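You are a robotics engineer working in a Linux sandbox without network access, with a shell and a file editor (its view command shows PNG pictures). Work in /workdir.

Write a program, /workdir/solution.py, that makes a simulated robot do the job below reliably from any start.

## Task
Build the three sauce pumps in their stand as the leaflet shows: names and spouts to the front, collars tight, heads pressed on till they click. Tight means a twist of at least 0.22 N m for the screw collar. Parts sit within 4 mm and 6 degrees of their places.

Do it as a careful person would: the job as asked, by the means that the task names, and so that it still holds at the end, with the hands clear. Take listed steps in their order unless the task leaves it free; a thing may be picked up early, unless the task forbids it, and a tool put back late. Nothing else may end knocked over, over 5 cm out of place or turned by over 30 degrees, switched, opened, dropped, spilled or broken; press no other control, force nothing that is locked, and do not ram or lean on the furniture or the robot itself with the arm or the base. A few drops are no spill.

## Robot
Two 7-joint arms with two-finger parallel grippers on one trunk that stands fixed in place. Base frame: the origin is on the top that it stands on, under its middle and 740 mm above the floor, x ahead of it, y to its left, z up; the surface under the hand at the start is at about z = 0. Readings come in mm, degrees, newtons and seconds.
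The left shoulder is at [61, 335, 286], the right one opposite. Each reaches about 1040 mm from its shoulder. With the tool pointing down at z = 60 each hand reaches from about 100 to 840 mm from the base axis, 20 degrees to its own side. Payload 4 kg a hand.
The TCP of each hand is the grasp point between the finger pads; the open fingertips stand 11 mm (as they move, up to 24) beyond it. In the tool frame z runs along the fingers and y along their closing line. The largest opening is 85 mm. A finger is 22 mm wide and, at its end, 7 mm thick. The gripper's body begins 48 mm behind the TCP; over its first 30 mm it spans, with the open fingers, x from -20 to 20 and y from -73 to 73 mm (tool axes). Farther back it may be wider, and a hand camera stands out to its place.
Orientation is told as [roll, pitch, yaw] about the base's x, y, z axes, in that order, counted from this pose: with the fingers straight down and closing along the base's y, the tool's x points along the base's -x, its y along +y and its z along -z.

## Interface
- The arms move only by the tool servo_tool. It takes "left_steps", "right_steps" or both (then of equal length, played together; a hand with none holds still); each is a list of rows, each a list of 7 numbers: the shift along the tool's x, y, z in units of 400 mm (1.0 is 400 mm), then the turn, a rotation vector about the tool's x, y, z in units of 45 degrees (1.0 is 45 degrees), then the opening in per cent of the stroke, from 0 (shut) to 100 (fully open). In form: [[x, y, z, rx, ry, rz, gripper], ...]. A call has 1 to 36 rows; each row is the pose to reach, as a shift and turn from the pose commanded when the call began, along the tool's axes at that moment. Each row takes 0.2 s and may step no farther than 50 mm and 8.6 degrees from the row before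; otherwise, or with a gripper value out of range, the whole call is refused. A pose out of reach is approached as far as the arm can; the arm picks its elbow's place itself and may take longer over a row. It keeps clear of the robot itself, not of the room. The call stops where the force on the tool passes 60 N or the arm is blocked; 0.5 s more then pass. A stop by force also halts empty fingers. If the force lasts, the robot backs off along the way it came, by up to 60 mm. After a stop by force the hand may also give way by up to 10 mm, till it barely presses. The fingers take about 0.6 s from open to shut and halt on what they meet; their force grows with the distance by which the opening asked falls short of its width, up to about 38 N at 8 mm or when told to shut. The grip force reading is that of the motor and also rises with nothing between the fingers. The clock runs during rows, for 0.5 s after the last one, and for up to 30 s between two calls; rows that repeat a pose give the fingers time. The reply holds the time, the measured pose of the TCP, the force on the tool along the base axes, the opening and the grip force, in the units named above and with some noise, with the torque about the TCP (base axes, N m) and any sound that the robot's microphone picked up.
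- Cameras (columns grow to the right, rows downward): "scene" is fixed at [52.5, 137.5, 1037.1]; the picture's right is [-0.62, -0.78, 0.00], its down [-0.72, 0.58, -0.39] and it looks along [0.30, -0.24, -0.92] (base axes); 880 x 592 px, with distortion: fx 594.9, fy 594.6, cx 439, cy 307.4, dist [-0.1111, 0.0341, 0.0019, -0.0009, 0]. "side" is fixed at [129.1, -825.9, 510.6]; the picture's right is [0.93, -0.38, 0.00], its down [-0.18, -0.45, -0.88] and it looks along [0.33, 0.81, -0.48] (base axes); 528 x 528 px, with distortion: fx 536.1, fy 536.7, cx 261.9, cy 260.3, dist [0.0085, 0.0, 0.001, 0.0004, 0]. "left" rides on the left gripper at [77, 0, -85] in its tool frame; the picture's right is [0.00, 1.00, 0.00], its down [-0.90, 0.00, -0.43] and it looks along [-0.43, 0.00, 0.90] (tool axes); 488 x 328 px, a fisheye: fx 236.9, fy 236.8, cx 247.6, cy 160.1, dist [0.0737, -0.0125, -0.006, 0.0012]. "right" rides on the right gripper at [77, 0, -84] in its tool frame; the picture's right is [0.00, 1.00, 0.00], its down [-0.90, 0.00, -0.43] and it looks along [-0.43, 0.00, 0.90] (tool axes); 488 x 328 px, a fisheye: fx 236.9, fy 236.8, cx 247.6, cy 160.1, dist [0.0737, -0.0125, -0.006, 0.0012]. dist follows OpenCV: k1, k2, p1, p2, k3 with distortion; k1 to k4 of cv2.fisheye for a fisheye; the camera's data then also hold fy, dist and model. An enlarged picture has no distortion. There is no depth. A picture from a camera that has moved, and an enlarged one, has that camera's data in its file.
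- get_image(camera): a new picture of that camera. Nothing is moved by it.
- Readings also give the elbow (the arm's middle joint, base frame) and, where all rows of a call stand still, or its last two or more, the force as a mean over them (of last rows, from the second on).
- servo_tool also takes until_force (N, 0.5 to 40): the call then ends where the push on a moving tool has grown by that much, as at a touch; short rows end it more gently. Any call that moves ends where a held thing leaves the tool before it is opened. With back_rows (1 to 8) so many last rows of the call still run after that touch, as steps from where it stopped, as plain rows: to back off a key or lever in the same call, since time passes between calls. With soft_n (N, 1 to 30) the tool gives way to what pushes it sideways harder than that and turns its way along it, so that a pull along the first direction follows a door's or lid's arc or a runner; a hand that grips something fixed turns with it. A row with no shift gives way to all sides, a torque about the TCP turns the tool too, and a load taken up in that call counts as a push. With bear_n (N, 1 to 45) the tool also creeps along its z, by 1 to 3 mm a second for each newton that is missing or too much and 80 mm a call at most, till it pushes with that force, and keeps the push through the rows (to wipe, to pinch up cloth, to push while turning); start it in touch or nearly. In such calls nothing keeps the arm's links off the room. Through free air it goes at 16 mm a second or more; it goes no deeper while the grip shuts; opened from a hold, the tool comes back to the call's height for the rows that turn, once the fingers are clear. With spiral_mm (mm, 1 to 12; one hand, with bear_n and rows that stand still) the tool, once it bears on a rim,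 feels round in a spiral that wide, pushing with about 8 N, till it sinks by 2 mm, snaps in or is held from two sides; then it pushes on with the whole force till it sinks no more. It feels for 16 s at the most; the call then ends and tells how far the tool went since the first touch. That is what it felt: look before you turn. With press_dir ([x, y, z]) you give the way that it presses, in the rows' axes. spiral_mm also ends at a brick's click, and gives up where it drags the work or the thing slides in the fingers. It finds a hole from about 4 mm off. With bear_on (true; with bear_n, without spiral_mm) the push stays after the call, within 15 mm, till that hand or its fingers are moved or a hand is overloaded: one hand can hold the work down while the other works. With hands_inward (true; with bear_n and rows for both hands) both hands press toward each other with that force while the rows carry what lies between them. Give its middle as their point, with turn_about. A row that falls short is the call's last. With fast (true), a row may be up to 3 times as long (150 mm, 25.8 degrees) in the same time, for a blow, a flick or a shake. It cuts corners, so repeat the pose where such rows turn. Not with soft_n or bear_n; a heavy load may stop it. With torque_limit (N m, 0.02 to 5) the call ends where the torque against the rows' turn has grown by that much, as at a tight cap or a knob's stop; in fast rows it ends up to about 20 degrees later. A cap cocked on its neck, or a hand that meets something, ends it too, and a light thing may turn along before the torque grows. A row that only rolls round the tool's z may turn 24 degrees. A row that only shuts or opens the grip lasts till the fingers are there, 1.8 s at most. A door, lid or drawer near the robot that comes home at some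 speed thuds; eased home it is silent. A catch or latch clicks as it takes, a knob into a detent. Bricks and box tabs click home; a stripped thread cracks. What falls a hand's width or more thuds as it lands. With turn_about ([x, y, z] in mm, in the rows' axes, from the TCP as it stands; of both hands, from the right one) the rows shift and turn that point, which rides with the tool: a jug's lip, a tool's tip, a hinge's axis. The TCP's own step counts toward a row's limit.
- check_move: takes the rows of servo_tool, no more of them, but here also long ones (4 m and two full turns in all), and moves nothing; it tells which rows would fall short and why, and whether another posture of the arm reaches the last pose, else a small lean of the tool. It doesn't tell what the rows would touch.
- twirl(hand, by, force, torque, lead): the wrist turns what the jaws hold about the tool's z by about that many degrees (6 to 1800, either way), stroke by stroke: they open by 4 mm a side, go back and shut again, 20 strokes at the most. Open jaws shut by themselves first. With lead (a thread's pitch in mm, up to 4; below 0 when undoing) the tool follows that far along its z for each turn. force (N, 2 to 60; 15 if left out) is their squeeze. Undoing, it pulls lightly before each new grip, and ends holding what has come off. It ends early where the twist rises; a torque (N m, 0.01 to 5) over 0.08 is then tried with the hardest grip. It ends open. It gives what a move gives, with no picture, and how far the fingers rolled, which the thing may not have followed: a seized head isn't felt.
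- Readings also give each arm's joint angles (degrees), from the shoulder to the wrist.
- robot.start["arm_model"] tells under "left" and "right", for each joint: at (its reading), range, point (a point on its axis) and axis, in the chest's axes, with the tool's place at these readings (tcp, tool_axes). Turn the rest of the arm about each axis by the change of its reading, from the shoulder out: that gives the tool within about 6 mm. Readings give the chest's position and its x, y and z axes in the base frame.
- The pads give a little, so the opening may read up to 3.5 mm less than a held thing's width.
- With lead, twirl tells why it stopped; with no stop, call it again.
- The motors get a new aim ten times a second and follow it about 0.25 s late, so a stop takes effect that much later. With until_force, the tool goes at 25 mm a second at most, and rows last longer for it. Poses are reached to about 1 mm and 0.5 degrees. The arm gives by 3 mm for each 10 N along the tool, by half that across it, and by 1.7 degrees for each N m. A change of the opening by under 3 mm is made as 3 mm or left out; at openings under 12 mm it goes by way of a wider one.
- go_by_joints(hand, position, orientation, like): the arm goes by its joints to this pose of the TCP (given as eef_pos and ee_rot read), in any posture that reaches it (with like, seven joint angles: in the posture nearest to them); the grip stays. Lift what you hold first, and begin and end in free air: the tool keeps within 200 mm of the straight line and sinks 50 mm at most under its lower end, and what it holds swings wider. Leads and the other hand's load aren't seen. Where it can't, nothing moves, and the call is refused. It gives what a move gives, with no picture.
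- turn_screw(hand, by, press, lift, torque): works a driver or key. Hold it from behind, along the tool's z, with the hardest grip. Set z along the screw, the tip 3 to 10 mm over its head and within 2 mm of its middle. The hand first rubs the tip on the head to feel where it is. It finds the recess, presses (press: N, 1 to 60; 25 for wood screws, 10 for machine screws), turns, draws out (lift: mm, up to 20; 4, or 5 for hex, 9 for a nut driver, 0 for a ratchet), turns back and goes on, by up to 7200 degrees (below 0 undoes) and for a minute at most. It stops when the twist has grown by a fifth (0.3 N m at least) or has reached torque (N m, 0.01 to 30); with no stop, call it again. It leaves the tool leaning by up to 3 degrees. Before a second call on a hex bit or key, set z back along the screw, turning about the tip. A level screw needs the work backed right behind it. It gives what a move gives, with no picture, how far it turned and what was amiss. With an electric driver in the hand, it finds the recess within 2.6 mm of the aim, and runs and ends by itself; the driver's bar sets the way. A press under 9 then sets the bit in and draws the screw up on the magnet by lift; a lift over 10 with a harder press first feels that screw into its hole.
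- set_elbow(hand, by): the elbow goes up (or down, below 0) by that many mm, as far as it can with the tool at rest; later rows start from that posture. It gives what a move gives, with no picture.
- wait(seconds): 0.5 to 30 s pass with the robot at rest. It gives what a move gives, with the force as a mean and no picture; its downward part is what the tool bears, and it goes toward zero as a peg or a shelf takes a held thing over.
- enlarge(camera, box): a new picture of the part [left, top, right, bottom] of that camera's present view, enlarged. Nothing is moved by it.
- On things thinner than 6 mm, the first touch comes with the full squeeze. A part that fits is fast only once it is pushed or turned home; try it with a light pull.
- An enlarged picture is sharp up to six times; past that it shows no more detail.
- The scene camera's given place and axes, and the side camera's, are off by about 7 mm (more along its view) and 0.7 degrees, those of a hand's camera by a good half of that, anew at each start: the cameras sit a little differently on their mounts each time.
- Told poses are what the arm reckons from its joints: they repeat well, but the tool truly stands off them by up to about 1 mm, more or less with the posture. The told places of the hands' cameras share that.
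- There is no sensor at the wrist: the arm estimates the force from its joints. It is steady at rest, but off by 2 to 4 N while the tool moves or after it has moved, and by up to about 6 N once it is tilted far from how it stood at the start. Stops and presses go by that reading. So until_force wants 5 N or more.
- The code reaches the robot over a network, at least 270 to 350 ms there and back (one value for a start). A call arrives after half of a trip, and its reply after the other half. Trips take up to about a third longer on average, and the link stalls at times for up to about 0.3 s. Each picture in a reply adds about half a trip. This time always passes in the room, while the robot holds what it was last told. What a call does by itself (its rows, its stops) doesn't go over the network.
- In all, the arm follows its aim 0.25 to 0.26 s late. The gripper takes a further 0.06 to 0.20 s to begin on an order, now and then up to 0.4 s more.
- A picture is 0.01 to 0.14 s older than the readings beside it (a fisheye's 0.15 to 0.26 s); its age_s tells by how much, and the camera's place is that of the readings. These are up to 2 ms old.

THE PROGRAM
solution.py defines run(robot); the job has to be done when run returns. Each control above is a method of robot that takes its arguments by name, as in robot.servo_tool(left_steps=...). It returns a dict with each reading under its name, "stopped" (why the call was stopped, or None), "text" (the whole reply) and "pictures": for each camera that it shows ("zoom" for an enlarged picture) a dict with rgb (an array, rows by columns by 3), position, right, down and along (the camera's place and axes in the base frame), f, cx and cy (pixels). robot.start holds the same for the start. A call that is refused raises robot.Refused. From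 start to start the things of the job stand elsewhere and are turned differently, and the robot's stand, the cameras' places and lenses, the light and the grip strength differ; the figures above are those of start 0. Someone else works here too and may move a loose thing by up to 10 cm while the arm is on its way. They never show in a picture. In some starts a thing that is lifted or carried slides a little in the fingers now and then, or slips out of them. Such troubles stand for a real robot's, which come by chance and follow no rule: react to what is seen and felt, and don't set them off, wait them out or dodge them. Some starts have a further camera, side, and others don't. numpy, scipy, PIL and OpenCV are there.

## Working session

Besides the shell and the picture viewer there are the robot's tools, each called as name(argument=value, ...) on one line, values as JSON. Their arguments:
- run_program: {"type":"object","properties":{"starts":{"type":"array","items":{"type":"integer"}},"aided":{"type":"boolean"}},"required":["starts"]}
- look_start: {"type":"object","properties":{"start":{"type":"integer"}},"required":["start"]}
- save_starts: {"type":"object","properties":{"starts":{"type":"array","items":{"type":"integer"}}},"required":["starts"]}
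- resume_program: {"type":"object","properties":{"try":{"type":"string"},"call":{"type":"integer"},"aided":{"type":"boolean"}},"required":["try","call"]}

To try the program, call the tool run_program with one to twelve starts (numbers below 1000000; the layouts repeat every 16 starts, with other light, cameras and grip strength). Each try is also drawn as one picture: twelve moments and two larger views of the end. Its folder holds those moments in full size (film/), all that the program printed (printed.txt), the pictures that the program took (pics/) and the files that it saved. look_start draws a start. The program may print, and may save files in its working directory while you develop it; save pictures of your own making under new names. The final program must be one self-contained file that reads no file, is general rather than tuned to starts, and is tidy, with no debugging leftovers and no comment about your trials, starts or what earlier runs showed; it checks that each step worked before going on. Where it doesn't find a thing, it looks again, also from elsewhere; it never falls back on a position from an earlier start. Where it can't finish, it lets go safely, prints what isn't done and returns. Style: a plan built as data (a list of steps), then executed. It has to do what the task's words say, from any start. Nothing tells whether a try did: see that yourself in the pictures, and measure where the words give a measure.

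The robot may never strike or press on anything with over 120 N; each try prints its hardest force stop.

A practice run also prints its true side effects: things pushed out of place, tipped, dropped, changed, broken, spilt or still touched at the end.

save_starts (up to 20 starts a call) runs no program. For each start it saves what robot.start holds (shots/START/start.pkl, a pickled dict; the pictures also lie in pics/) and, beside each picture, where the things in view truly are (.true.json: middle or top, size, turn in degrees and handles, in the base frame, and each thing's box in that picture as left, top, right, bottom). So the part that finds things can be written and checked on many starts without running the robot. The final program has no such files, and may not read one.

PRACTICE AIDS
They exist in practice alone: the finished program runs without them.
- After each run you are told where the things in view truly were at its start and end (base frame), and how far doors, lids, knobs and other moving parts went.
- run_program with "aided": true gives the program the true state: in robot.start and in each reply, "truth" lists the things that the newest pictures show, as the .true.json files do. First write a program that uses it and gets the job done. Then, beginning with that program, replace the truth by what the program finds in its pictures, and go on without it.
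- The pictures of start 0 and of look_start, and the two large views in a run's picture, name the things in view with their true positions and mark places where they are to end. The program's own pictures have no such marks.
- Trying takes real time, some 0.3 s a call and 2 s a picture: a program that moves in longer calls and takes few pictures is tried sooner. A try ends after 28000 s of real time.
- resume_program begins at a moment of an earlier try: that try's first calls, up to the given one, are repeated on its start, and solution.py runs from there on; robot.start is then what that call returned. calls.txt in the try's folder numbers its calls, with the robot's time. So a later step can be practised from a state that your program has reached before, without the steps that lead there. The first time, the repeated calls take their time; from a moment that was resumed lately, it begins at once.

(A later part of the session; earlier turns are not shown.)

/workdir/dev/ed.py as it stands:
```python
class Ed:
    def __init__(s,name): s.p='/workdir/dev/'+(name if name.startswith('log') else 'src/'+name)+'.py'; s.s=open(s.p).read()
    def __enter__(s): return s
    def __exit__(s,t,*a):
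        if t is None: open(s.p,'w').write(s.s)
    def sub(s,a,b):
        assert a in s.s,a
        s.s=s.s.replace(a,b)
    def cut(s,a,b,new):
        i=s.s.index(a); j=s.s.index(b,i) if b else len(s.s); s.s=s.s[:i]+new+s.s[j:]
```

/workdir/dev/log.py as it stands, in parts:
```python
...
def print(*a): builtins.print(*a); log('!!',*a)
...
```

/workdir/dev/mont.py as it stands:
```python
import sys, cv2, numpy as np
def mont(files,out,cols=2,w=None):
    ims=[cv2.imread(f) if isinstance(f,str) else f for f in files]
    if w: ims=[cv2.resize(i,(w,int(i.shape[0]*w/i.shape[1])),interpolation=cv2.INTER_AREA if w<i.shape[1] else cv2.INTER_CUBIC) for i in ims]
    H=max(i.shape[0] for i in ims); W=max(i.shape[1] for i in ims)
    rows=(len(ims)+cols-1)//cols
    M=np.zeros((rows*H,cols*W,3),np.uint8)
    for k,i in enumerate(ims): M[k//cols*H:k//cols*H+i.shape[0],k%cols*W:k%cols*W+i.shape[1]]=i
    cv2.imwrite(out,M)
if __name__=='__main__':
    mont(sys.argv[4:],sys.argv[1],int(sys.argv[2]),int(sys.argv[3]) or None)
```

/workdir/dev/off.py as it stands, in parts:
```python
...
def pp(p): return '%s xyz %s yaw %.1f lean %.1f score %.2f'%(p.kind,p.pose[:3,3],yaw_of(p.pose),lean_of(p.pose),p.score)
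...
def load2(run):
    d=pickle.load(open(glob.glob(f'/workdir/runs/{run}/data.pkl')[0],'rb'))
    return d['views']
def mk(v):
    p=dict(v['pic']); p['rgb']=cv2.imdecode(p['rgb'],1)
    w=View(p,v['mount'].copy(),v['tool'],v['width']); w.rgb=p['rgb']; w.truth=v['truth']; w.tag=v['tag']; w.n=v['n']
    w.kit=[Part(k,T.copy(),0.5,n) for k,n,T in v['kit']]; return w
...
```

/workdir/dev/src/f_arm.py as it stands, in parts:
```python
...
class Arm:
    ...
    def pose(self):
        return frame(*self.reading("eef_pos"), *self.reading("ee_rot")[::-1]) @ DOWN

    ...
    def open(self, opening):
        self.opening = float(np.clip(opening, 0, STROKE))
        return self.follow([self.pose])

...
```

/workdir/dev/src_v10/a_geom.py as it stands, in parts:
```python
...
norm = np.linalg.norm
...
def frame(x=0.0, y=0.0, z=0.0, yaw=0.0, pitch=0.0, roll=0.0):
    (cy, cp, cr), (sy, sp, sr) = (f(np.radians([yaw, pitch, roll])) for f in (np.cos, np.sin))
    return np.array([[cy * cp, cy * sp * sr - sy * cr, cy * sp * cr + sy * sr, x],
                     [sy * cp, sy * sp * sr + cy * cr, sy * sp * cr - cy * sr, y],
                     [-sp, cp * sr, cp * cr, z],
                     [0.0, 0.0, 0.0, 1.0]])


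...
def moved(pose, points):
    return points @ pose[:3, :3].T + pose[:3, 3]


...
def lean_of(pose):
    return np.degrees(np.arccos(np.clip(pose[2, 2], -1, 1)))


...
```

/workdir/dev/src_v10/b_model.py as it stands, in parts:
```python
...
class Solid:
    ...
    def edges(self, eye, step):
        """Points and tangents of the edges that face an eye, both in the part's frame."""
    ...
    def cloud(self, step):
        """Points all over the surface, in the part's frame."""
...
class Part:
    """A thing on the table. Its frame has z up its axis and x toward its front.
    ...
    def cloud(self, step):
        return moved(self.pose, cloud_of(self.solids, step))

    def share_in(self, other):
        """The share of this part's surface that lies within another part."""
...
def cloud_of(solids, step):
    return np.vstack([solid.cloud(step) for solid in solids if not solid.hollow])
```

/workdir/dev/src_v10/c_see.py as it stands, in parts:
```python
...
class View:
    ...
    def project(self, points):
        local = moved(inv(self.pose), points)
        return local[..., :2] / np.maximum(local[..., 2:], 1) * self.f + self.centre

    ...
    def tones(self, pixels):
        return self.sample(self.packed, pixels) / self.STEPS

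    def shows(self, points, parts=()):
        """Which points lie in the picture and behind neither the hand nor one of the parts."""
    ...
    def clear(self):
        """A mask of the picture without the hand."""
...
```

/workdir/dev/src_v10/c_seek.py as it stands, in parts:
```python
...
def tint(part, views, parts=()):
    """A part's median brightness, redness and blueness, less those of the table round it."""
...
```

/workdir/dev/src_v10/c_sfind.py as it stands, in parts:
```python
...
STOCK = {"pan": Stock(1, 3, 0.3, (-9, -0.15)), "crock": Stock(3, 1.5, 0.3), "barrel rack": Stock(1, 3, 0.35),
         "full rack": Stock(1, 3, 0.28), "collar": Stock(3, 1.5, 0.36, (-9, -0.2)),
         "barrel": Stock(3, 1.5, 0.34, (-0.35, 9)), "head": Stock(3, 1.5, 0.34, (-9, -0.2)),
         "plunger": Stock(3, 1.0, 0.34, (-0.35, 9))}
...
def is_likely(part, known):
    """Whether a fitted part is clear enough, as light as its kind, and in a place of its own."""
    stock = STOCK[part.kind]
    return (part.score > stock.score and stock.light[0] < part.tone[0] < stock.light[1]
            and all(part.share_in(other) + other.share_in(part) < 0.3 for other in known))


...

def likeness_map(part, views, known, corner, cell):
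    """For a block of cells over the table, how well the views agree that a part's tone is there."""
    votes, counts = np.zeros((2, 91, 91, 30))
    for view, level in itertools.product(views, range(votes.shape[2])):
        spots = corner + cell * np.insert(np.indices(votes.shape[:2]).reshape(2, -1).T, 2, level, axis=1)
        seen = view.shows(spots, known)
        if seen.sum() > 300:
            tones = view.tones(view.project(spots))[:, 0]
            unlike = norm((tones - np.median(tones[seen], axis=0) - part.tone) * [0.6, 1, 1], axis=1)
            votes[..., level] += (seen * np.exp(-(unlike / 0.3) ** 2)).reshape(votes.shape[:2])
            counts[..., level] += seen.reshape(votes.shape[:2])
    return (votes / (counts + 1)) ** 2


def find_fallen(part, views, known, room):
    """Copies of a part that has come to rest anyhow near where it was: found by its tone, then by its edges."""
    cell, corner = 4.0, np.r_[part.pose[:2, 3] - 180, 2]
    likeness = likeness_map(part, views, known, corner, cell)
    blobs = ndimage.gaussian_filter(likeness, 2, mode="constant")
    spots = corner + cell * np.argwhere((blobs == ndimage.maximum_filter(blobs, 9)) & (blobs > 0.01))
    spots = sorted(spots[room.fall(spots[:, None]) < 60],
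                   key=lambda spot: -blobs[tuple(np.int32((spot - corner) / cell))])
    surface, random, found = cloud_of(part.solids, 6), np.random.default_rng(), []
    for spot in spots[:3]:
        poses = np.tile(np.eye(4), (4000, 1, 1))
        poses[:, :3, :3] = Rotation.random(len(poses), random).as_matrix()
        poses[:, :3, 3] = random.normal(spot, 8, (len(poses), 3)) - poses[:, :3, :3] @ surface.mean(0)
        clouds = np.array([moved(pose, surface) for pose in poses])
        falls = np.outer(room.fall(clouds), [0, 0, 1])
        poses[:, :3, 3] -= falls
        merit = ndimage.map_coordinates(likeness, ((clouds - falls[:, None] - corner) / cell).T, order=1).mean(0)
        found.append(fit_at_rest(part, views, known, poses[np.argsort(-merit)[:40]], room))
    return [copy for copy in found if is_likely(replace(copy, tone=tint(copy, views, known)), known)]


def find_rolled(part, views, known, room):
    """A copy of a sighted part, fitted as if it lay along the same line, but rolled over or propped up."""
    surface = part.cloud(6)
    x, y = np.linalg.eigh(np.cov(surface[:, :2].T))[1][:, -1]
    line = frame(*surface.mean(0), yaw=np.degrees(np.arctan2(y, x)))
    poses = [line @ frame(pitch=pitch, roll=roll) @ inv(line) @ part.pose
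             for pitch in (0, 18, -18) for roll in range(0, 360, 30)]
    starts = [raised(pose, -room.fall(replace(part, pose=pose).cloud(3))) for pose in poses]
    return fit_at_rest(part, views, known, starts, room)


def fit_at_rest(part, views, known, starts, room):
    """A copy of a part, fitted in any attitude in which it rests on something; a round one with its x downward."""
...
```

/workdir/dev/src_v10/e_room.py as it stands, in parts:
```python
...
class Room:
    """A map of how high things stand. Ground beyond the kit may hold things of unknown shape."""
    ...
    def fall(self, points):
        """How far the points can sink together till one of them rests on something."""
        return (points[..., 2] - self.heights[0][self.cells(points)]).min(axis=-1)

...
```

View /workdir/dev/o.png

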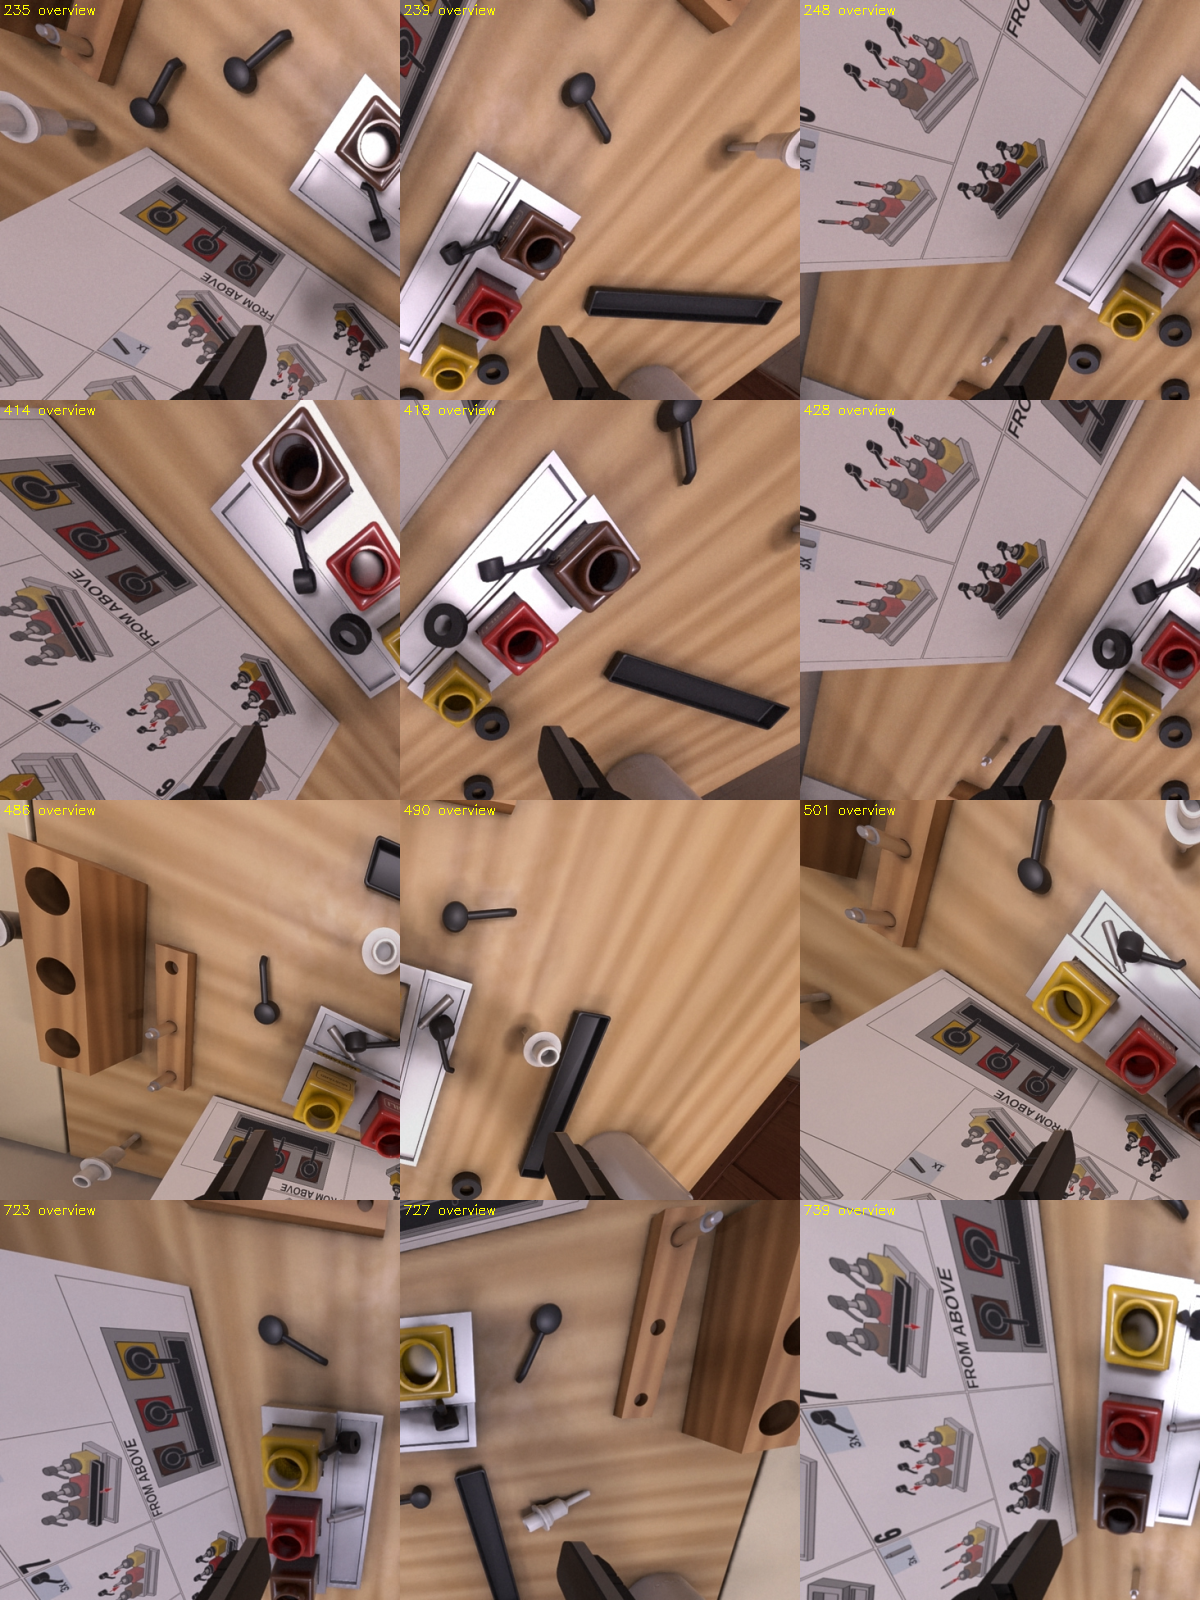

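```bash
cd /workdir/dev; cat src/c_seek.py; cat t70.py | head -50
```

```text
class Sweep:
    """Edge directions in level planes over a square of the table, merged from several views."""

    def __init__(self, views, centre, half, cell):
        self.views, self.cell, self.planes = views, cell, {}
        self.corner, self.size = np.asarray(centre[:2]) - half, cv2.getOptimalDFTSize(int(2 * half / cell))

    def plane(self, z):
        """The spectrum of the edge directions at one height, as complex numbers of double angle."""
        if z not in self.planes:
            total, weights = np.zeros((self.size,) * 2, np.complex64), np.zeros((self.size,) * 2, np.float32)
            grid = np.array([[self.cell, 0, self.corner[0]], [0, self.cell, self.corner[1]], [0, 0, z], [0, 0, 1]])
            for view in self.views:
                warp = np.c_[np.diag([view.f, view.f, 0])[:, :2], [*view.centre, 1]] @ inv(view.pose)[:3] @ grid
                level = lambda image, size: cv2.warpPerspective(
                    image, warp, size, flags=cv2.INTER_LINEAR | cv2.WARP_INVERSE_MAP)
                depth = np.float32(warp[2, 2] + warp[2, 0] * np.arange(self.size)
                                   + warp[2, 1] * np.arange(self.size)[:, None])
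                valid = cv2.erode(level(view.clear(), depth.shape), None, iterations=2) * (depth > 40) * (depth < 900)
                x, y, width, height = cv2.boundingRect(valid)
                if min(width, height) < 5:
                    continue
                cut = np.s_[y:y + height, x:x + width]
                pixels = view.f * self.cell / np.maximum(depth[cut], 40)
                blur = float(np.median(pixels)) / 2
                tones = cv2.GaussianBlur(view.packed, (0, 0), blur) if blur > 0.8 else view.packed
                tones = level(tones, (x + width, y + height))[cut] / View.STEPS
                slope = cv2.Sobel(tones, -1, 1, 0, scale=1 / 8) + 1j * cv2.Sobel(tones, -1, 0, 1, scale=1 / 8)
                energy = (np.abs(slope) ** 2).sum(2)
                weight = valid[cut] * np.minimum(pixels, 1.5) ** 2
                total[cut] += weight * (slope ** 2).sum(2) / (
                    (energy + cv2.dilate(energy, None)) / 2 + 9 * view.noise ** 2 * np.minimum(pixels, 2) ** 2)
                weights[cut] += weight
            self.planes[z] = fft.fft2(total / (weights + 0.1))
        return self.planes[z]

    def search(self, kind, rest, count):
        """The likeliest poses of a part that lies as `rest` does, anywhere and at any yaw."""
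        eye, model = moved(inv(rest), np.array([1, 2, 3000.0])), Part(kind, rest)
        found = [solid.edges(eye, self.cell) for solid in model.solids if solid.drawn]
        points, tangents = (np.vstack(column) for column in zip(*found))
        seen = ~np.any([solid.hides(points, eye) for solid in model.solids if not solid.hollow], axis=0)
        points, tangents = moved(rest, points[seen]), tangents[seen] @ rest[:3, :3].T
        spots, lines = points @ [1, 1j, 0] / self.cell, -(tangents @ [1, 1j, 0]) ** 2
        levels = np.rint(points[:, 2] / 3).astype(int) * 3
        period = SYMMETRY[kind] if abs(rest[2, 2]) > 0.99 else 360
        yaws = np.linspace(0, period, int(np.radians(period) * np.abs(spots).max() / 2.5) + 1, endpoint=False)
        best, best_yaw = np.full((self.size,) * 2, -1.0), np.zeros((self.size,) * 2)
        for yaw in yaws:
            turn, spectrum = np.exp(1j * np.radians(yaw)), 0
            for z in np.unique(levels):
                stencil, at = np.zeros((self.size,) * 2, np.complex64), spots[levels == z] * turn
                cells = tuple(np.rint([at.imag, at.real]).astype(int) % self.size)
                np.add.at(stencil, cells, lines[levels == z] * turn ** 2)
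                spectrum = spectrum + self.plane(z) * fft.fft2(stencil).conj()
            score = fft.ifft2(spectrum).real / len(points)
            best_yaw[score > best], best = yaw, np.maximum(best, score)
        rows, columns = np.nonzero(best == cv2.dilate(best, None, iterations=int(10 / self.cell)))
        order = np.argsort(-best[rows, columns])[:count]
        return [Part(kind, frame(*(self.corner + self.cell * np.array([column, row])), yaw=best_yaw[row, column])
                     @ rest, best[row, column]) for row, column in zip(rows[order], columns[order])]


def tint(part, views, parts=()):
    """A part's median brightness, redness and blueness, less those of the table round it."""
    surface = part.cloud(3 * step_for(part))
    middle = surface.mean(0) * [1, 1, 0]
    spokes = surface * [1, 1, 0] - middle
    ground = middle + spokes + 25 * unit(spokes)
    tints, weights = [], []
    for view in views:
        own, around_it = (points[view.shows(points, {part, *parts})] for points in (surface, ground))
        if min(len(own), len(around_it)) > 5:
            tones = [np.median(view.tones(view.project(points))[:, 0], axis=0)
                     for points in (own, around_it)]
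            tints.append(tones[0] - tones[1])
            weights.append(len(own) * view.f / norm(view.pose[:3, 3] - middle))
    return np.average(tints, axis=0, weights=weights) if tints else np.zeros(3)
from off import *
import re
rng=np.random.default_rng(0)
for run in ('033_start127','033_start113','033_start110','026_start73'):
    L=open(f'../runs/{run}/log.txt').read().split('\n'); vs=load2(run)
    for i,l in enumerate(L):
        m=re.match(r'  refit (\w+) (\d) (\w+) (plunger) \[(.*?)\] yaw \S+ lean (\S+)',l)
        if not m or float(m[6])<60 or m[2]=='0': continue
        pics=[int(re.search(r'picture (\d+)',x)[1]) for x in L[:i] if re.match(r'   #\d+ picture',x)][-int(m[2]):]
        W=[mk(vs[k]) for k in pics]; kit=W[-1].kit; at=np.array(m[5].split(),float)
        part=min((p for p in kit if p.name==m[4]),key=lambda p:norm(p.pose[:3,3]-at))
        sc=lambda T:best_fit(part,W,kit,[s for q in look_alikes(replace(part,pose=T)) for s in near(q,5)]).score
        side=unit(np.cross(part.pose[:3,2],[0,0,1]))
        print(run,m[1],pics,m[3],'here %.2f'%sc(part.pose),'aside',[round(float(sc(frame(*side*d)@part.pose)),2) for d in (-24,24)],'noise',[round(w.noise,4) for w in W],flush=True)
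```

```bash
cd /workdir/dev; cat > t76.py <<'E'
from off import *
import re
CASES=[('037_start113',89,'head',(436,-402,27)),('037_start113',187,'collar',(449,-307,24)),('037_start122',185,'head',(335,-455,20)),('037_start111',269,'head',None)]
def setup(run,i0,kind,n=6):
    vs=load2(run); W=[mk(vs[i]) for i in range(i0,i0+n)]; kit=W[0].kit
    part=max((p for p in kit if p.kind==kind and p.pose[2,3]>85),key=lambda p:-abs(lean_of(p.pose))+p.pose[2,3]*0) 
    c=[p for p in kit if p.kind==kind and p.pose[2,3]>85]
    # tone: from the pick pictures
    j=max(j for j in range(i0) if vs[j]['tag'].endswith('pick')); P=[mk(vs[j-1]),mk(vs[j])]
    idx=[k for k,p in enumerate(kit) if p is part][0]
    part.tone=tint(P[1].kit[idx],P,P[1].kit)
    first=[v for v in vs if not v['tag'].startswith('survey')][0]
    work=np.vstack([Part(k,T).cloud(100) for k,n,T in first['kit']])
    known=[p for p in kit if p is not part]
    return part,W,known,Room(known,work),len(c)
if __name__=='__main__':
  for run,i0,kind,true in CASES[int(sys.argv[1])::2]:
    part,W,known,room,n=setup(run,i0,kind)
    print(run,pp(part),n,'tone',part.tone,'true',true)
    cell,corner=4.0,np.r_[part.pose[:2,3]-180,2]
    likeness=likeness_map(part,W,known,corner,cell)
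    blobs=ndimage.gaussian_filter(likeness,2,mode="constant")
    spots=corner+cell*np.argwhere((blobs==ndimage.maximum_filter(blobs,9))&(blobs>0.003))
    for s in sorted(spots,key=lambda s:-blobs[tuple(np.int32((s-corner)/cell))])[:7]: print('  spot',s,'%.3f'%blobs[tuple(np.int32((s-corner)/cell))],'fall %.0f'%room.fall(s[None]))
    G=find_fallen.__globals__; il=G['is_likely']
    def spy(p,k):
        r=il(p,k); print('  cand',p.cloud(3).mean(0).round(),pp(p),'tone',p.tone,'share %.2f'%max(p.share_in(o)+o.share_in(p) for o in k),r,flush=True); return r
    G['is_likely']=spy; t=time.time(); find_fallen(part,W,known,room); G['is_likely']=il; print('  %.0f s'%(time.time()-t))
E
export OMP_NUM_THREADS=1; (timeout 550 python t76.py 0 > a.txt 2>&1 &  timeout 550 python t76.py 1 > b.txt 2>&1; wait); cat a.txt b.txt
```

```text
037_start113 head xyz [ 466.12 -405.3   102.92] yaw -93.3 lean 0.0 score 0.50 1 tone [-0.53 -0.09  0.14] true (436, -402, 27)
  spot [ 558.12 -473.3    74.  ] 0.205 fall 38
  spot [ 534.12 -349.3    14.  ] 0.185 fall 14
  spot [ 486.12 -353.3    14.  ] 0.162 fall 14
  spot [ 406.12 -569.3    14.  ] 0.149 fall 14
  spot [ 554.12 -305.3    62.  ] 0.146 fall 32
  spot [ 322.12 -253.3    30.  ] 0.113 fall 14
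  spot [ 486.12 -433.3    14.  ] 0.110 fall 14
  cand [ 559. -487.   70.] head xyz [ 558.05 -474.43   84.24] yaw -102.9 lean 151.9 score 0.31 tone [-0.38 -0.24  0.36] share 0.00 False
  cand [ 548. -328.   39.] head xyz [ 538.66 -344.16   40.83] yaw 71.4 lean 148.3 score 0.33 tone [-0.27 -0.25  0.4 ] share 0.01 False
  cand [ 483. -362.   16.] head xyz [ 487.72 -346.23   25.54] yaw -96.0 lean 164.0 score 0.22 tone [ 0.16 -0.18  0.25] share 0.13 False
  36 s
037_start122 head xyz [ 330.37 -477.05  129.3 ] yaw 97.3 lean 0.0 score 0.50 1 tone [-0.64 -0.13  0.16] true (335, -455, 20)
  spot [ 322.37 -433.05   14.  ] 0.123 fall 14
  spot [ 498.37 -477.05   74.  ] 0.123 fall 56
  spot [ 334.37 -585.05   22.  ] 0.106 fall 22
  spot [ 402.37 -453.05   34.  ] 0.102 fall 8
  spot [ 406.37 -441.05   66.  ] 0.088 fall 40
  spot [ 194.37 -373.05   14.  ] 0.085 fall 14
  spot [ 494.37 -337.05   42.  ] 0.083 fall 30
  cand [ 323. -444.   35.] head xyz [ 314.31 -439.51   19.81] yaw -86.6 lean 72.0 score 0.27 tone [-0.18 -0.1   0.19] share 0.01 False
  cand [ 486. -474.   58.] head xyz [ 501.78 -469.04   48.88] yaw -147.4 lean 117.0 score 0.34 tone [-0.42 -0.25  0.44] share 0.00 False
  cand [ 329. -585.   33.] head xyz [ 337.91 -576.55   47.11] yaw -154.0 lean 149.6 score 0.29 tone [-0.3  -0.08  0.13] share 0.04 False
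  37 s
037_start113 collar xyz [ 437.58 -307.79  103.31] yaw 90.0 lean 0.0 score 0.50 1 tone [-0.46 -0.14  0.13] true (449, -307, 24)
  spot [ 325.58 -275.79   14.  ] 0.170 fall 14
  spot [ 341.58 -263.79   62.  ] 0.141 fall 62
  spot [ 461.58 -211.79   14.  ] 0.138 fall 14
  spot [ 529.58 -239.79   14.  ] 0.137 fall 14
  spot [ 489.58 -231.79   14.  ] 0.133 fall 14
  spot [ 385.58 -299.79   54.  ] 0.130 fall 28
  spot [ 485.58 -291.79   14.  ] 0.108 fall 14
  cand [ 336. -265.   38.] collar xyz [ 343.04 -263.64   35.56] yaw -167.1 lean 69.8 score 0.19 tone [-0.34 -0.05  0.06] share 0.00 False
  cand [ 453. -216.   25.] collar xyz [ 452.68 -209.11   29.26] yaw 89.5 lean 121.3 score 0.19 tone [ 0.07 -0.04  0.04] share 0.00 False
  cand [ 528. -247.   21.] collar xyz [ 535.33 -247.12   23.79] yaw 0.2 lean 108.7 score 0.00 tone [-0.07 -0.05  0.1 ] share 0.00 False
  32 s
037_start111 head xyz [377.68 -72.37 133.11] yaw -158.6 lean 0.0 score 0.50 1 tone [-0.44 -0.09  0.17] true None
  spot [ 425.68 -112.37   14.  ] 0.305 fall 14
  spot [ 385.68 -104.37   14.  ] 0.275 fall 14
  spot [341.68 -72.37  14.  ] 0.260 fall 14
  spot [ 261.68 -148.37   14.  ] 0.181 fall 14
  spot [ 269.68 -184.37   14.  ] 0.159 fall -56
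  spot [353.68  -8.37  14.  ] 0.147 fall 14
  spot [313.68  -4.37  22.  ] 0.141 fall 22
  cand [ 418. -107.   29.] head xyz [ 432.8  -105.09   40.24] yaw 154.9 lean 123.1 score 0.14 tone [-0.05 -0.02  0.02] share 0.02 False
  cand [398. -96.  52.] head xyz [409.84 -90.55  65.51] yaw 157.6 lean 99.7 score 0.25 tone [ 0.03 -0.13  0.18] share 0.00 False
  cand [354. -89.  18.] head xyz [341.38 -77.33  26.48] yaw -12.5 lean 125.0 score 0.18 tone [ 0.03 -0.02  0.04] share 0.03 False
  44 s
```

```bash
cd /workdir/dev; cat > t77.py <<'E'
from t76 import *
for run,i0,kind,true in CASES[int(sys.argv[1])::2]:
    vs=load2(run); j=max(j for j in range(i0) if vs[j]['tag'].endswith('pick'))
    print(run,kind)
    for i in (j-1,j,*range(i0,i0+6)):
        w=mk(vs[i]); row=[]
        for p in w.kit:
            if p.kind==kind and p.pose[2,3]<20:
                s=p.cloud(3); s=s[w.shows(s,w.kit)]
                if len(s)>20: row.append(np.median(w.tones(w.project(s))[:,0],axis=0))
        t=''
        if true and i>=i0:
            s=np.array(true,float)+np.random.default_rng(0).normal(0,2,(30,3)); 
            if w.shows(s).mean()>.5: t=np.percentile(w.tones(w.project(s))[:,0],30,axis=0)
        allt=w.packed[w.clear()>0]/4096
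        print('  ',i,vs[i]['side'],w.tag.split('/')[-1],'median',np.median(allt,axis=0),'known',*row,'| true',t)
E
export OMP_NUM_THREADS=1; (timeout 550 python t77.py 0 > a.txt 2>&1 &  timeout 550 python t77.py 1 > b.txt 2>&1; wait); cat a.txt b.txt
```

```text
037_start113 head
   87 right pick median [ 4.78  0.44 -0.33] known [ 4.21  0.26 -0.02] [ 4.3   0.36 -0.2 ] | true 
   88 right pick median [ 4.57  0.45 -0.36] known [ 4.32  0.31 -0.07] [ 4.08  0.37 -0.22] | true 
   89 right overview median [ 5.12  0.26 -0.  ] known [ 4.42  0.35 -0.18] [ 4.35  0.35 -0.2 ] | true [4.22 0.13 0.11]
   90 right overview median [ 5.11  0.45 -0.38] known | true [4.26 0.12 0.1 ]
   91 right overview median [5.09 0.21 0.03] known | true [4.09 0.13 0.1 ]
   92 right overview median [ 5.13  0.45 -0.37] known [ 4.47  0.36 -0.21] [ 4.34  0.38 -0.24] | true [4.19 0.14 0.08]
   93 right overview median [ 5.12  0.46 -0.4 ] known [ 4.57  0.37 -0.21] [ 4.65  0.39 -0.25] | true [4.41 0.02 0.02]
   94 right overview median [5.13 0.21 0.03] known [ 4.49  0.36 -0.18] [ 4.43  0.38 -0.21] | true [4.29 0.07 0.08]
037_start122 head
   183 right pick median [ 4.9   0.46 -0.43] known [ 4.2   0.39 -0.33] | true 
   184 right pick median [ 4.66  0.48 -0.44] known [ 4.04  0.35 -0.27] | true 
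   185 right overview median [ 5.04  0.44 -0.42] known [ 4.46  0.34 -0.25] | true [4.19 0.12 0.03]
   186 right overview median [ 5.    0.42 -0.4 ] known [ 4.44  0.33 -0.22] | true [4.19 0.12 0.05]
   187 right overview median [ 5.14  0.21 -0.03] known [ 4.47  0.37 -0.26] | true [4.31 0.14 0.03]
   188 right overview median [ 5.18  0.44 -0.43] known [ 4.56  0.35 -0.25] | true [4.33 0.12 0.03]
   189 right overview median [ 4.85  0.42 -0.4 ] known [ 4.31  0.34 -0.24] | true [4.2  0.09 0.06]
   190 right overview median [ 5.01  0.23 -0.04] known [ 4.4   0.36 -0.25] | true [4.29 0.08 0.04]
037_start113 collar
   185 right pick median [ 4.68  0.35 -0.22] known [4.5  0.19 0.03] | true 
   186 right pick median [ 4.62  0.39 -0.27] known [ 4.39  0.36 -0.26] | true 
   187 right overview median [5.06 0.21 0.03] known | true [4.75 0.12 0.11]
   188 right overview median [ 5.07  0.46 -0.41] known [ 4.39  0.37 -0.24] [ 4.44  0.34 -0.21] | true [4.82 0.12 0.11]
   189 right overview median [5.   0.23 0.01] known [ 4.23  0.34 -0.16] [ 4.29  0.36 -0.22] | true [4.6  0.13 0.08]
   190 right overview median [ 5.08  0.45 -0.37] known [ 4.31  0.38 -0.25] [ 4.33  0.36 -0.23] | true [4.56 0.13 0.08]
   191 right overview median [ 5.08  0.46 -0.4 ] known [ 4.38  0.38 -0.25] [ 4.51  0.35 -0.2 ] | true [4.72 0.13 0.13]
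   192 right overview median [5.06 0.3  0.01] known | true [4.54 0.12 0.13]
037_start111 head
   267 left pick median [ 4.84  0.35 -0.27] known [ 4.21  0.28 -0.14] [ 4.53  0.33 -0.22] | true 
   268 left pick median [ 4.56  0.36 -0.31] known [ 4.1   0.27 -0.17] [ 4.17  0.32 -0.24] | true 
   269 right overview median [5.07 0.2  0.08] known [ 4.39  0.3  -0.14] | true 
   270 right overview median [ 5.02  0.38 -0.3 ] known [ 4.37  0.26 -0.12] [ 4.5   0.3  -0.16] | true 
   271 right overview median [ 5.14  0.36 -0.27] known [ 4.47  0.31 -0.16] | true 
   272 right overview median [ 4.99  0.39 -0.33] known [ 4.41  0.28 -0.12] [ 4.39  0.31 -0.15] | true 
   273 right overview median [ 5.08  0.38 -0.32] known [ 4.41  0.29 -0.13] [ 4.59  0.27 -0.09] | true 
   274 right overview median [5.15 0.3  0.04] known [ 4.41  0.29 -0.12] [ 4.57  0.28 -0.09] | true 
```

```bash
cd /workdir/dev; cp -r src src_v10b; python - <<'E'
from ed import Ed
with Ed('c_sfind') as e:
    e.sub('''def likeness_map(part, views, known, corner, cell):''','''def likeness(part, tones):
    """How like a part some tones are, counted from the usual one. A black part takes its hue from what it lies on."""
    if STOCK[part.kind].light[1] < 0:
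        return np.clip(-2 * tones[:, 0] - 0.6, 0, 1)
    return np.exp(-(norm((tones - part.tone) * [0.6, 1, 1], axis=1) / 0.3) ** 2)


def likeness_map(part, views, known, corner, cell):''')
    e.sub('''            unlike = norm((tones - np.median(tones[seen], axis=0) - part.tone) * [0.6, 1, 1], axis=1)
            votes[..., level] += (seen * np.exp(-(unlike / 0.3) ** 2)).reshape(votes.shape[:2])
''','''            votes[..., level] += (seen * likeness(part, tones - np.median(tones[seen], axis=0))).reshape(91, 91)
''')
    e.sub("counts[..., level] += seen.reshape(votes.shape[:2])","counts[..., level] += seen.reshape(91, 91)")
    e.sub('''    likeness = likeness_map(part, views, known, corner, cell)
    blobs = ndimage.gaussian_filter(likeness, 2, mode="constant")''','''    chances = likeness_map(part, views, known, corner, cell)
    blobs = ndimage.gaussian_filter(chances, 2, mode="constant")''')
    e.sub("ndimage.map_coordinates(likeness,","ndimage.map_coordinates(chances,")
E
sed -i 's/likeness=likeness_map/chances=likeness_map/; s/gaussian_filter(likeness/gaussian_filter(chances/' t76.py
export OMP_NUM_THREADS=1; (timeout 550 python t76.py 0 > a.txt 2>&1 &  timeout 550 python t76.py 1 > b.txt 2>&1; wait); cat a.txt b.txt
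```

```text
037_start113 head xyz [ 466.12 -405.3   102.92] yaw -93.3 lean 0.0 score 0.50 1 tone [-0.53 -0.09  0.14] true (436, -402, 27)
  spot [ 446.12 -385.3    22.  ] 0.377 fall 16
  spot [ 398.12 -361.3    94.  ] 0.354 fall 8
  spot [ 558.12 -329.3    58.  ] 0.327 fall 22
  spot [ 394.12 -273.3    94.  ] 0.322 fall 8
  spot [ 322.12 -265.3    30.  ] 0.321 fall 30
  spot [ 418.12 -421.3    38.  ] 0.252 fall 12
  spot [ 550.12 -481.3    42.  ] 0.244 fall 19
  cand [ 447. -389.   33.] head xyz [ 441.84 -378.83   18.54] yaw -126.1 lean 87.7 score 0.37 tone [-0.18 -0.21  0.24] share 0.01 False
  cand [ 396. -347.   94.] head xyz [ 384.93 -360.8    86.94] yaw 65.1 lean 24.0 score 0.26 tone [0. 0. 0.] share 0.07 False
  cand [ 552. -335.   67.] head xyz [ 554.7  -352.39   72.32] yaw 69.1 lean 113.1 score 0.33 tone [-0.31 -0.21  0.4 ] share 0.00 False
  37 s
037_start122 head xyz [ 330.37 -477.05  129.3 ] yaw 97.3 lean 0.0 score 0.50 1 tone [-0.64 -0.13  0.16] true (335, -455, 20)
  spot [ 342.37 -477.05   22.  ] 0.496 fall 16
  spot [ 406.37 -417.05   94.  ] 0.393 fall 24
  spot [ 190.37 -397.05   30.  ] 0.345 fall 12
  spot [ 186.37 -357.05   30.  ] 0.344 fall 12
  spot [ 498.37 -477.05   38.  ] 0.292 fall 20
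  spot [ 418.37 -341.05   82.  ] 0.285 fall 56
  spot [ 406.37 -489.05   94.  ] 0.285 fall 8
  cand [ 336. -462.   28.] head xyz [ 330.81 -478.48   35.31] yaw 107.8 lean 99.4 score 0.39 tone [-0.58 -0.25  0.4 ] share 0.02 True
  cand [ 403. -422.   96.] head xyz [ 410.17 -404.59   99.18] yaw -108.1 lean 42.9 score 0.27 tone [0. 0. 0.] share 0.00 False
  cand [ 190. -396.   33.] head xyz [ 179.37 -380.89   35.73] yaw -81.3 lean 120.0 score 0.37 tone [-0.53 -0.33  0.49] share 0.01 True
  38 s
037_start113 collar xyz [ 437.58 -307.79  103.31] yaw 90.0 lean 0.0 score 0.50 1 tone [-0.46 -0.14  0.13] true (449, -307, 24)
  spot [ 437.58 -315.79   30.  ] 0.517 fall 24
  spot [ 393.58 -431.79   94.  ] 0.386 fall 8
  spot [ 305.58 -251.79   30.  ] 0.311 fall 14
  spot [ 265.58 -171.79   50.  ] 0.304 fall 50
  spot [ 265.58 -407.79   38.  ] 0.303 fall 38
  spot [ 393.58 -271.79   94.  ] 0.269 fall 8
  spot [ 401.58 -347.79   94.  ] 0.231 fall 8
  cand [ 445. -308.   24.] collar xyz [ 440.7  -308.08   17.34] yaw 0.0 lean 31.8 score 0.67 tone [-0.53 -0.3   0.43] share 0.02 True
  cand [ 396. -436.   87.] collar xyz [ 396.35 -436.19   79.49] yaw -174.6 lean 2.3 score 0.00 tone [0. 0. 0.] share 0.27 False
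  cand [ 313. -256.   27.] collar xyz [ 315.53 -256.     19.44] yaw -174.4 lean 22.8 score 0.29 tone [-0.54 -0.14  0.23] share 0.15 False
  34 s
037_start111 head xyz [377.68 -72.37 133.11] yaw -158.6 lean 0.0 score 0.50 1 tone [-0.44 -0.09  0.17] true None
  spot [397.68 -60.37  26.  ] 0.543 fall 20
  spot [461.68  91.63  86.  ] 0.384 fall 60
  spot [453.68  23.63  94.  ] 0.354 fall 8
  spot [217.68 -80.37  30.  ] 0.310 fall 12
  spot [317.68 -80.37  34.  ] 0.282 fall 16
  spot [549.68 -80.37  38.  ] 0.277 fall 21
  spot [305.68  99.63  66.  ] 0.203 fall 66
  cand [401. -63.  34.] head xyz [401.32 -61.16  15.85] yaw -5.4 lean 59.9 score 0.40 tone [-0.54 -0.15  0.21] share 0.02 True
  cand [453.  42.  92.] head xyz [450.76  26.14  83.  ] yaw 79.7 lean 6.4 score 0.22 tone [0. 0. 0.] share 0.14 False
  cand [226. -85.  46.] head xyz [232.38 -89.6   28.79] yaw -138.1 lean 69.6 score 0.26 tone [-0.61 -0.32  0.48] share 0.01 False
  36 s
```

```bash
cd /workdir/dev; cat > t78.py <<'E'
from t76 import *
def crop(w,p,known,size=220,half=55):
    c=w.project(p.cloud(3).mean(0)[None])[0]; s=w.f/norm(w.pose[:3,3]-p.cloud(3).mean(0))*half
    up=size/(2*s); M=np.array([[up,0,size/2-up*c[0]],[0,up,size/2-up*c[1]]])
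    im=cv2.warpAffine(np.ascontiguousarray(w.rgb[:,:,::-1]),M,(size,size),flags=cv2.INTER_CUBIC)
    for u in w.edges(p,known,1.5)[1]: cv2.circle(im,tuple(np.int32((M@[*u,1])*16)),12,(0,255,0),-1,cv2.LINE_AA,4)
    cv2.putText(im,'%.2f'%p.score,(3,14),0,0.45,(0,255,255),1); return im
if __name__=='__main__':
  ims=[]
  for run,i0,kind,true in (CASES[0],CASES[2],CASES[3]):
    part,W,known,room,n=setup(run,i0,kind)
    G=find_fallen.__globals__; G['is_likely']=lambda p,k:True
    t=time.time(); p=find_fallen(part,W,known,room)[0]; print(pp(p),time.time()-t)
    ims+=[crop(w,p,known) for w in W]
  mont(ims,'/workdir/dev/o.png',6,220)
E
OMP_NUM_THREADS=1 python t78.py
```

```text
head xyz [ 441.43 -378.22   17.53] yaw -126.4 lean 87.6 score 0.36 37.77512717247009
head xyz [ 337.44 -480.82   16.07] yaw 112.2 lean 55.1 score 0.45 35.9509379863739
head xyz [401.63 -61.68  17.87] yaw -18.2 lean 66.1 score 0.39 34.375054359436035
```

View /workdir/dev/o.png

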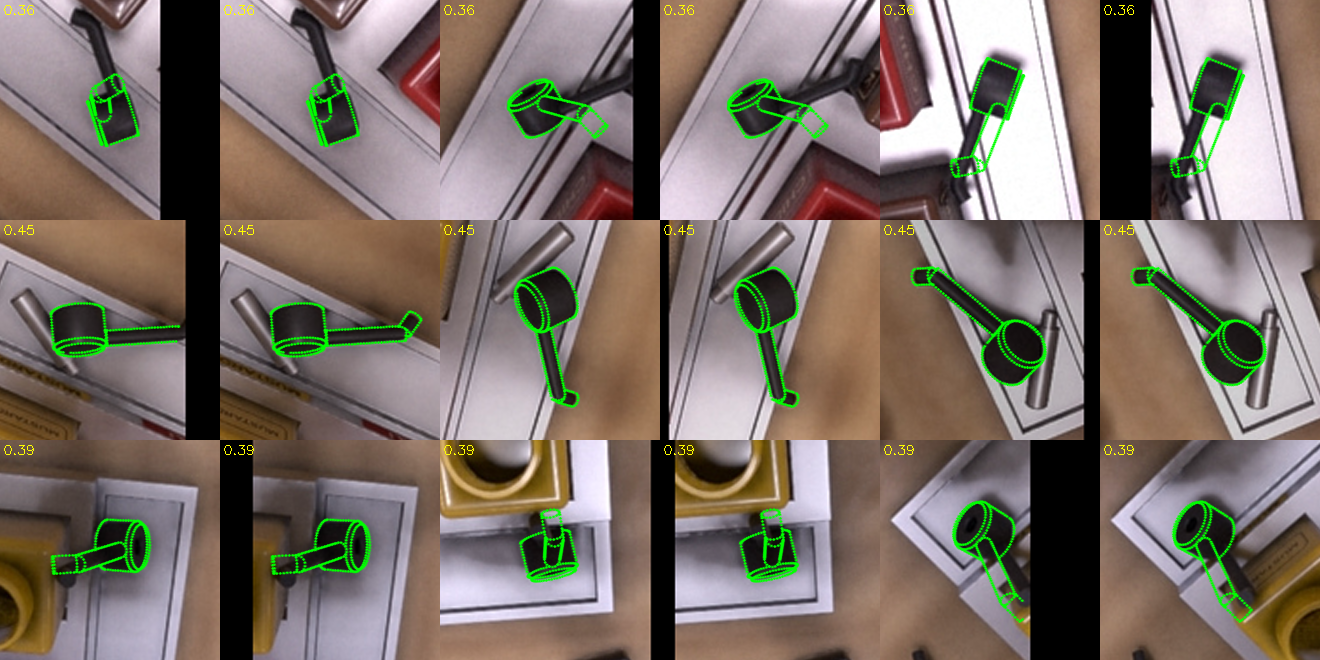

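```bash
cd /workdir/dev; python - <<'E'
from ed import Ed
with Ed('c_sfind') as e:
    e.cut('''    surface, random, found = cloud_of(part.solids, 6), np.random.default_rng(), []''','''    return [copy for copy in found if is_likely(replace(copy, tone''','''    middle, random = cloud_of(part.solids, 6).mean(0), np.random.default_rng()
    surface = cloud_of(part.solids, 6) - middle

    def scatter(pose, count, shift, turn):
        """Poses of the part's middle round a given one, in which it rests on something; the likeliest first."""
        poses = np.tile(pose, (count, 1, 1))
        poses[:, :3, :3] = Rotation.from_quat(random.normal([0, 0, 0, 1], turn, (count, 4))).as_matrix() @ pose[:3, :3]
        poses[:, :3, 3] += random.normal(0, shift, (count, 3))
        clouds = np.array([moved(pose, surface) for pose in poses])
        falls = np.outer(room.fall(clouds), [0, 0, 1])
        poses[:, :3, 3] -= falls
        merit = ndimage.map_coordinates(chances, ((clouds - falls[:, None] - corner) / cell).T, order=1).mean(0)
        return poses[np.argsort(-merit)]

    found = []
    for spot in spots[:3]:
        poses = scatter(frame(*spot), 4000, 8, 100)[:40]
        for shift, turn in ((4, 0.15), (2, 0.07)):
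            poses = [scatter(pose, 200, shift, turn)[0] for pose in poses]
        found.append(fit_at_rest(part, views, known, [pose @ frame(*-middle) for pose in poses], room))
''')
E
sed -n '/^def find_fallen/,/^def lies_behind/p' src/c_sfind.py; cat > t79.py <<'E'
from t78 import *
ims=[]; G=find_fallen.__globals__; G['is_likely']=lambda p,k:True
src=open('src/c_sfind.py').read(); exec(src[src.index('def find_fallen'):src.index('def find_rolled')].replace('spots[:3]','spots[:1]'),G)
for run,i0,kind,true in [CASES[int(k)] for k in sys.argv[1]]:
    part,W,known,room,n=setup(run,i0,kind)
    for k in range(5):
        t=time.time(); p=G['find_fallen'](part,W,known,room)[0]; print(run,pp(p),'x',p.pose[:3,0],'%.0f s'%(time.time()-t),flush=True)
E
export OMP_NUM_THREADS=1; (timeout 550 python t79.py 01 > a.txt 2>&1 &  timeout 550 python t79.py 23 > b.txt 2>&1; wait); cat a.txt b.txt
```

```text
def find_fallen(part, views, known, room):
    """Copies of a part that has come to rest anyhow near where it was: found by its tone, then by its edges."""
    cell, corner = 4.0, np.r_[part.pose[:2, 3] - 180, 2]
    chances = likeness_map(part, views, known, corner, cell)
    blobs = ndimage.gaussian_filter(chances, 2, mode="constant")
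    spots = corner + cell * np.argwhere((blobs == ndimage.maximum_filter(blobs, 9)) & (blobs > 0.01))
    spots = sorted(spots[room.fall(spots[:, None]) < 60],
                   key=lambda spot: -blobs[tuple(np.int32((spot - corner) / cell))])
    middle, random = cloud_of(part.solids, 6).mean(0), np.random.default_rng()
    surface = cloud_of(part.solids, 6) - middle

    def scatter(pose, count, shift, turn):
        """Poses of the part's middle round a given one, in which it rests on something; the likeliest first."""
        poses = np.tile(pose, (count, 1, 1))
        poses[:, :3, :3] = Rotation.from_quat(random.normal([0, 0, 0, 1], turn, (count, 4))).as_matrix() @ pose[:3, :3]
        poses[:, :3, 3] += random.normal(0, shift, (count, 3))
        clouds = np.array([moved(pose, surface) for pose in poses])
        falls = np.outer(room.fall(clouds), [0, 0, 1])
        poses[:, :3, 3] -= falls
        merit = ndimage.map_coordinates(chances, ((clouds - falls[:, None] - corner) / cell).T, order=1).mean(0)
        return poses[np.argsort(-merit)]

    found = []
    for spot in spots[:3]:
        poses = scatter(frame(*spot), 4000, 8, 100)[:40]
        for shift, turn in ((4, 0.15), (2, 0.07)):
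            poses = [scatter(pose, 200, shift, turn)[0] for pose in poses]
        found.append(fit_at_rest(part, views, known, [pose @ frame(*-middle) for pose in poses], room))
    return [copy for copy in found if is_likely(replace(copy, tone=tint(copy, views, known)), known)]


def find_rolled(part, views, known, room):
    """A copy of a sighted part, fitted as if it lay along the same line, but rolled over or propped up."""
    surface = part.cloud(6)
    x, y = np.linalg.eigh(np.cov(surface[:, :2].T))[1][:, -1]
    line = frame(*surface.mean(0), yaw=np.degrees(np.arctan2(y, x)))
    poses = [line @ frame(pitch=pitch, roll=roll) @ inv(line) @ part.pose
             for pitch in (0, 18, -18) for roll in range(0, 360, 30)]
    starts = [raised(pose, -room.fall(replace(part, pose=pose).cloud(3))) for pose in poses]
    return fit_at_rest(part, views, known, starts, room)


def fit_at_rest(part, views, known, starts, room):
    """A copy of a part, fitted in any attitude in which it rests on something; a round one with its x downward."""
    rests = lambda copy: abs(room.fall(copy.cloud(3))) < 6
    rough = best_fit(part, views, known, starts, rests, freedom=FREE, reaches=(9, 7, 5, 4, 3, 2, 1.5))
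    found = best_fit(part, views, known, tilted(rough.pose), rests, freedom=FREE, reaches=(6, 4, 2.5, 1.5, 1.5))
    if part.kind in ROUND:
        found.pose = found.pose @ frame(yaw=np.degrees(np.arctan2(-found.pose[2, 1], -found.pose[2, 0])))
    return found


def lies_behind(part, leaflet):
037_start113 head xyz [ 441.76 -378.68   18.41] yaw -141.7 lean 85.1 score 0.38 x [-0.19 -0.15  0.97] 19 s
037_start113 head xyz [ 456.38 -387.25   17.52] yaw -119.5 lean 86.0 score 0.00 x [-0.47 -0.82  0.32] 19 s
037_start113 head xyz [ 456.38 -387.25   17.52] yaw -119.5 lean 86.0 score 0.00 x [-0.47 -0.82  0.32] 19 s
037_start113 head xyz [ 441.77 -378.67   18.42] yaw -141.6 lean 85.2 score 0.37 x [-0.19 -0.15  0.97] 19 s
037_start113 head xyz [ 441.75 -378.65   18.34] yaw -141.8 lean 85.1 score 0.38 x [-0.19 -0.15  0.97] 18 s
037_start113 collar xyz [ 442.39 -309.58   23.52] yaw 22.1 lean 51.0 score 0.33 x [ 0.58  0.24 -0.78] 18 s
037_start113 collar xyz [ 448.84 -309.74   33.51] yaw -18.5 lean 148.8 score 0.45 x [ 0.81 -0.27 -0.52] 17 s
037_start113 collar xyz [ 440.7  -308.09   17.33] yaw -0.0 lean 31.8 score 0.67 x [ 0.85 -0.   -0.53] 18 s
037_start113 collar xyz [ 455.18 -309.93   31.96] yaw -7.3 lean 127.3 score 0.35 x [ 0.6  -0.08 -0.8 ] 18 s
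037_start113 collar xyz [ 448.84 -308.1    30.78] yaw -0.1 lean 149.4 score 0.57 x [ 0.86 -0.   -0.51] 18 s
037_start122 head xyz [ 337.26 -480.76   17.82] yaw 108.3 lean 59.1 score 0.37 x [-0.31  0.93 -0.2 ] 20 s
037_start122 head xyz [ 348.05 -477.49   24.17] yaw -58.3 lean 84.0 score 0.29 x [ 0.09 -0.14  0.99] 20 s
037_start122 head xyz [ 341.56 -479.81   30.85] yaw 110.6 lean 155.1 score 0.37 x [-0.35  0.93  0.06] 20 s
037_start122 head xyz [ 337.47 -480.75   16.2 ] yaw 112.4 lean 54.5 score 0.45 x [-0.38  0.92 -0.13] 20 s
037_start122 head xyz [ 337.65 -479.9    29.52] yaw 111.5 lean 131.8 score 0.37 x [-0.37  0.93 -0.06] 20 s
037_start111 head xyz [401.42 -61.34  17.59] yaw -15.0 lean 63.9 score 0.39 x [ 0.45 -0.12  0.88] 19 s
037_start111 head xyz [384.56 -62.9   24.01] yaw -9.7 lean 108.2 score 0.36 x [ 0.32 -0.05  0.95] 19 s
037_start111 head xyz [401.51 -61.45  17.66] yaw 8.7 lean 64.7 score 0.40 x [0.42 0.06 0.9 ] 20 s
037_start111 head xyz [385.71 -64.62  26.45] yaw -4.7 lean 113.3 score 0.38 x [ 0.41 -0.03  0.91] 19 s
037_start111 head xyz [401.41 -61.12  15.73] yaw -3.2 lean 59.2 score 0.41 x [ 0.52 -0.03  0.85] 19 s
```

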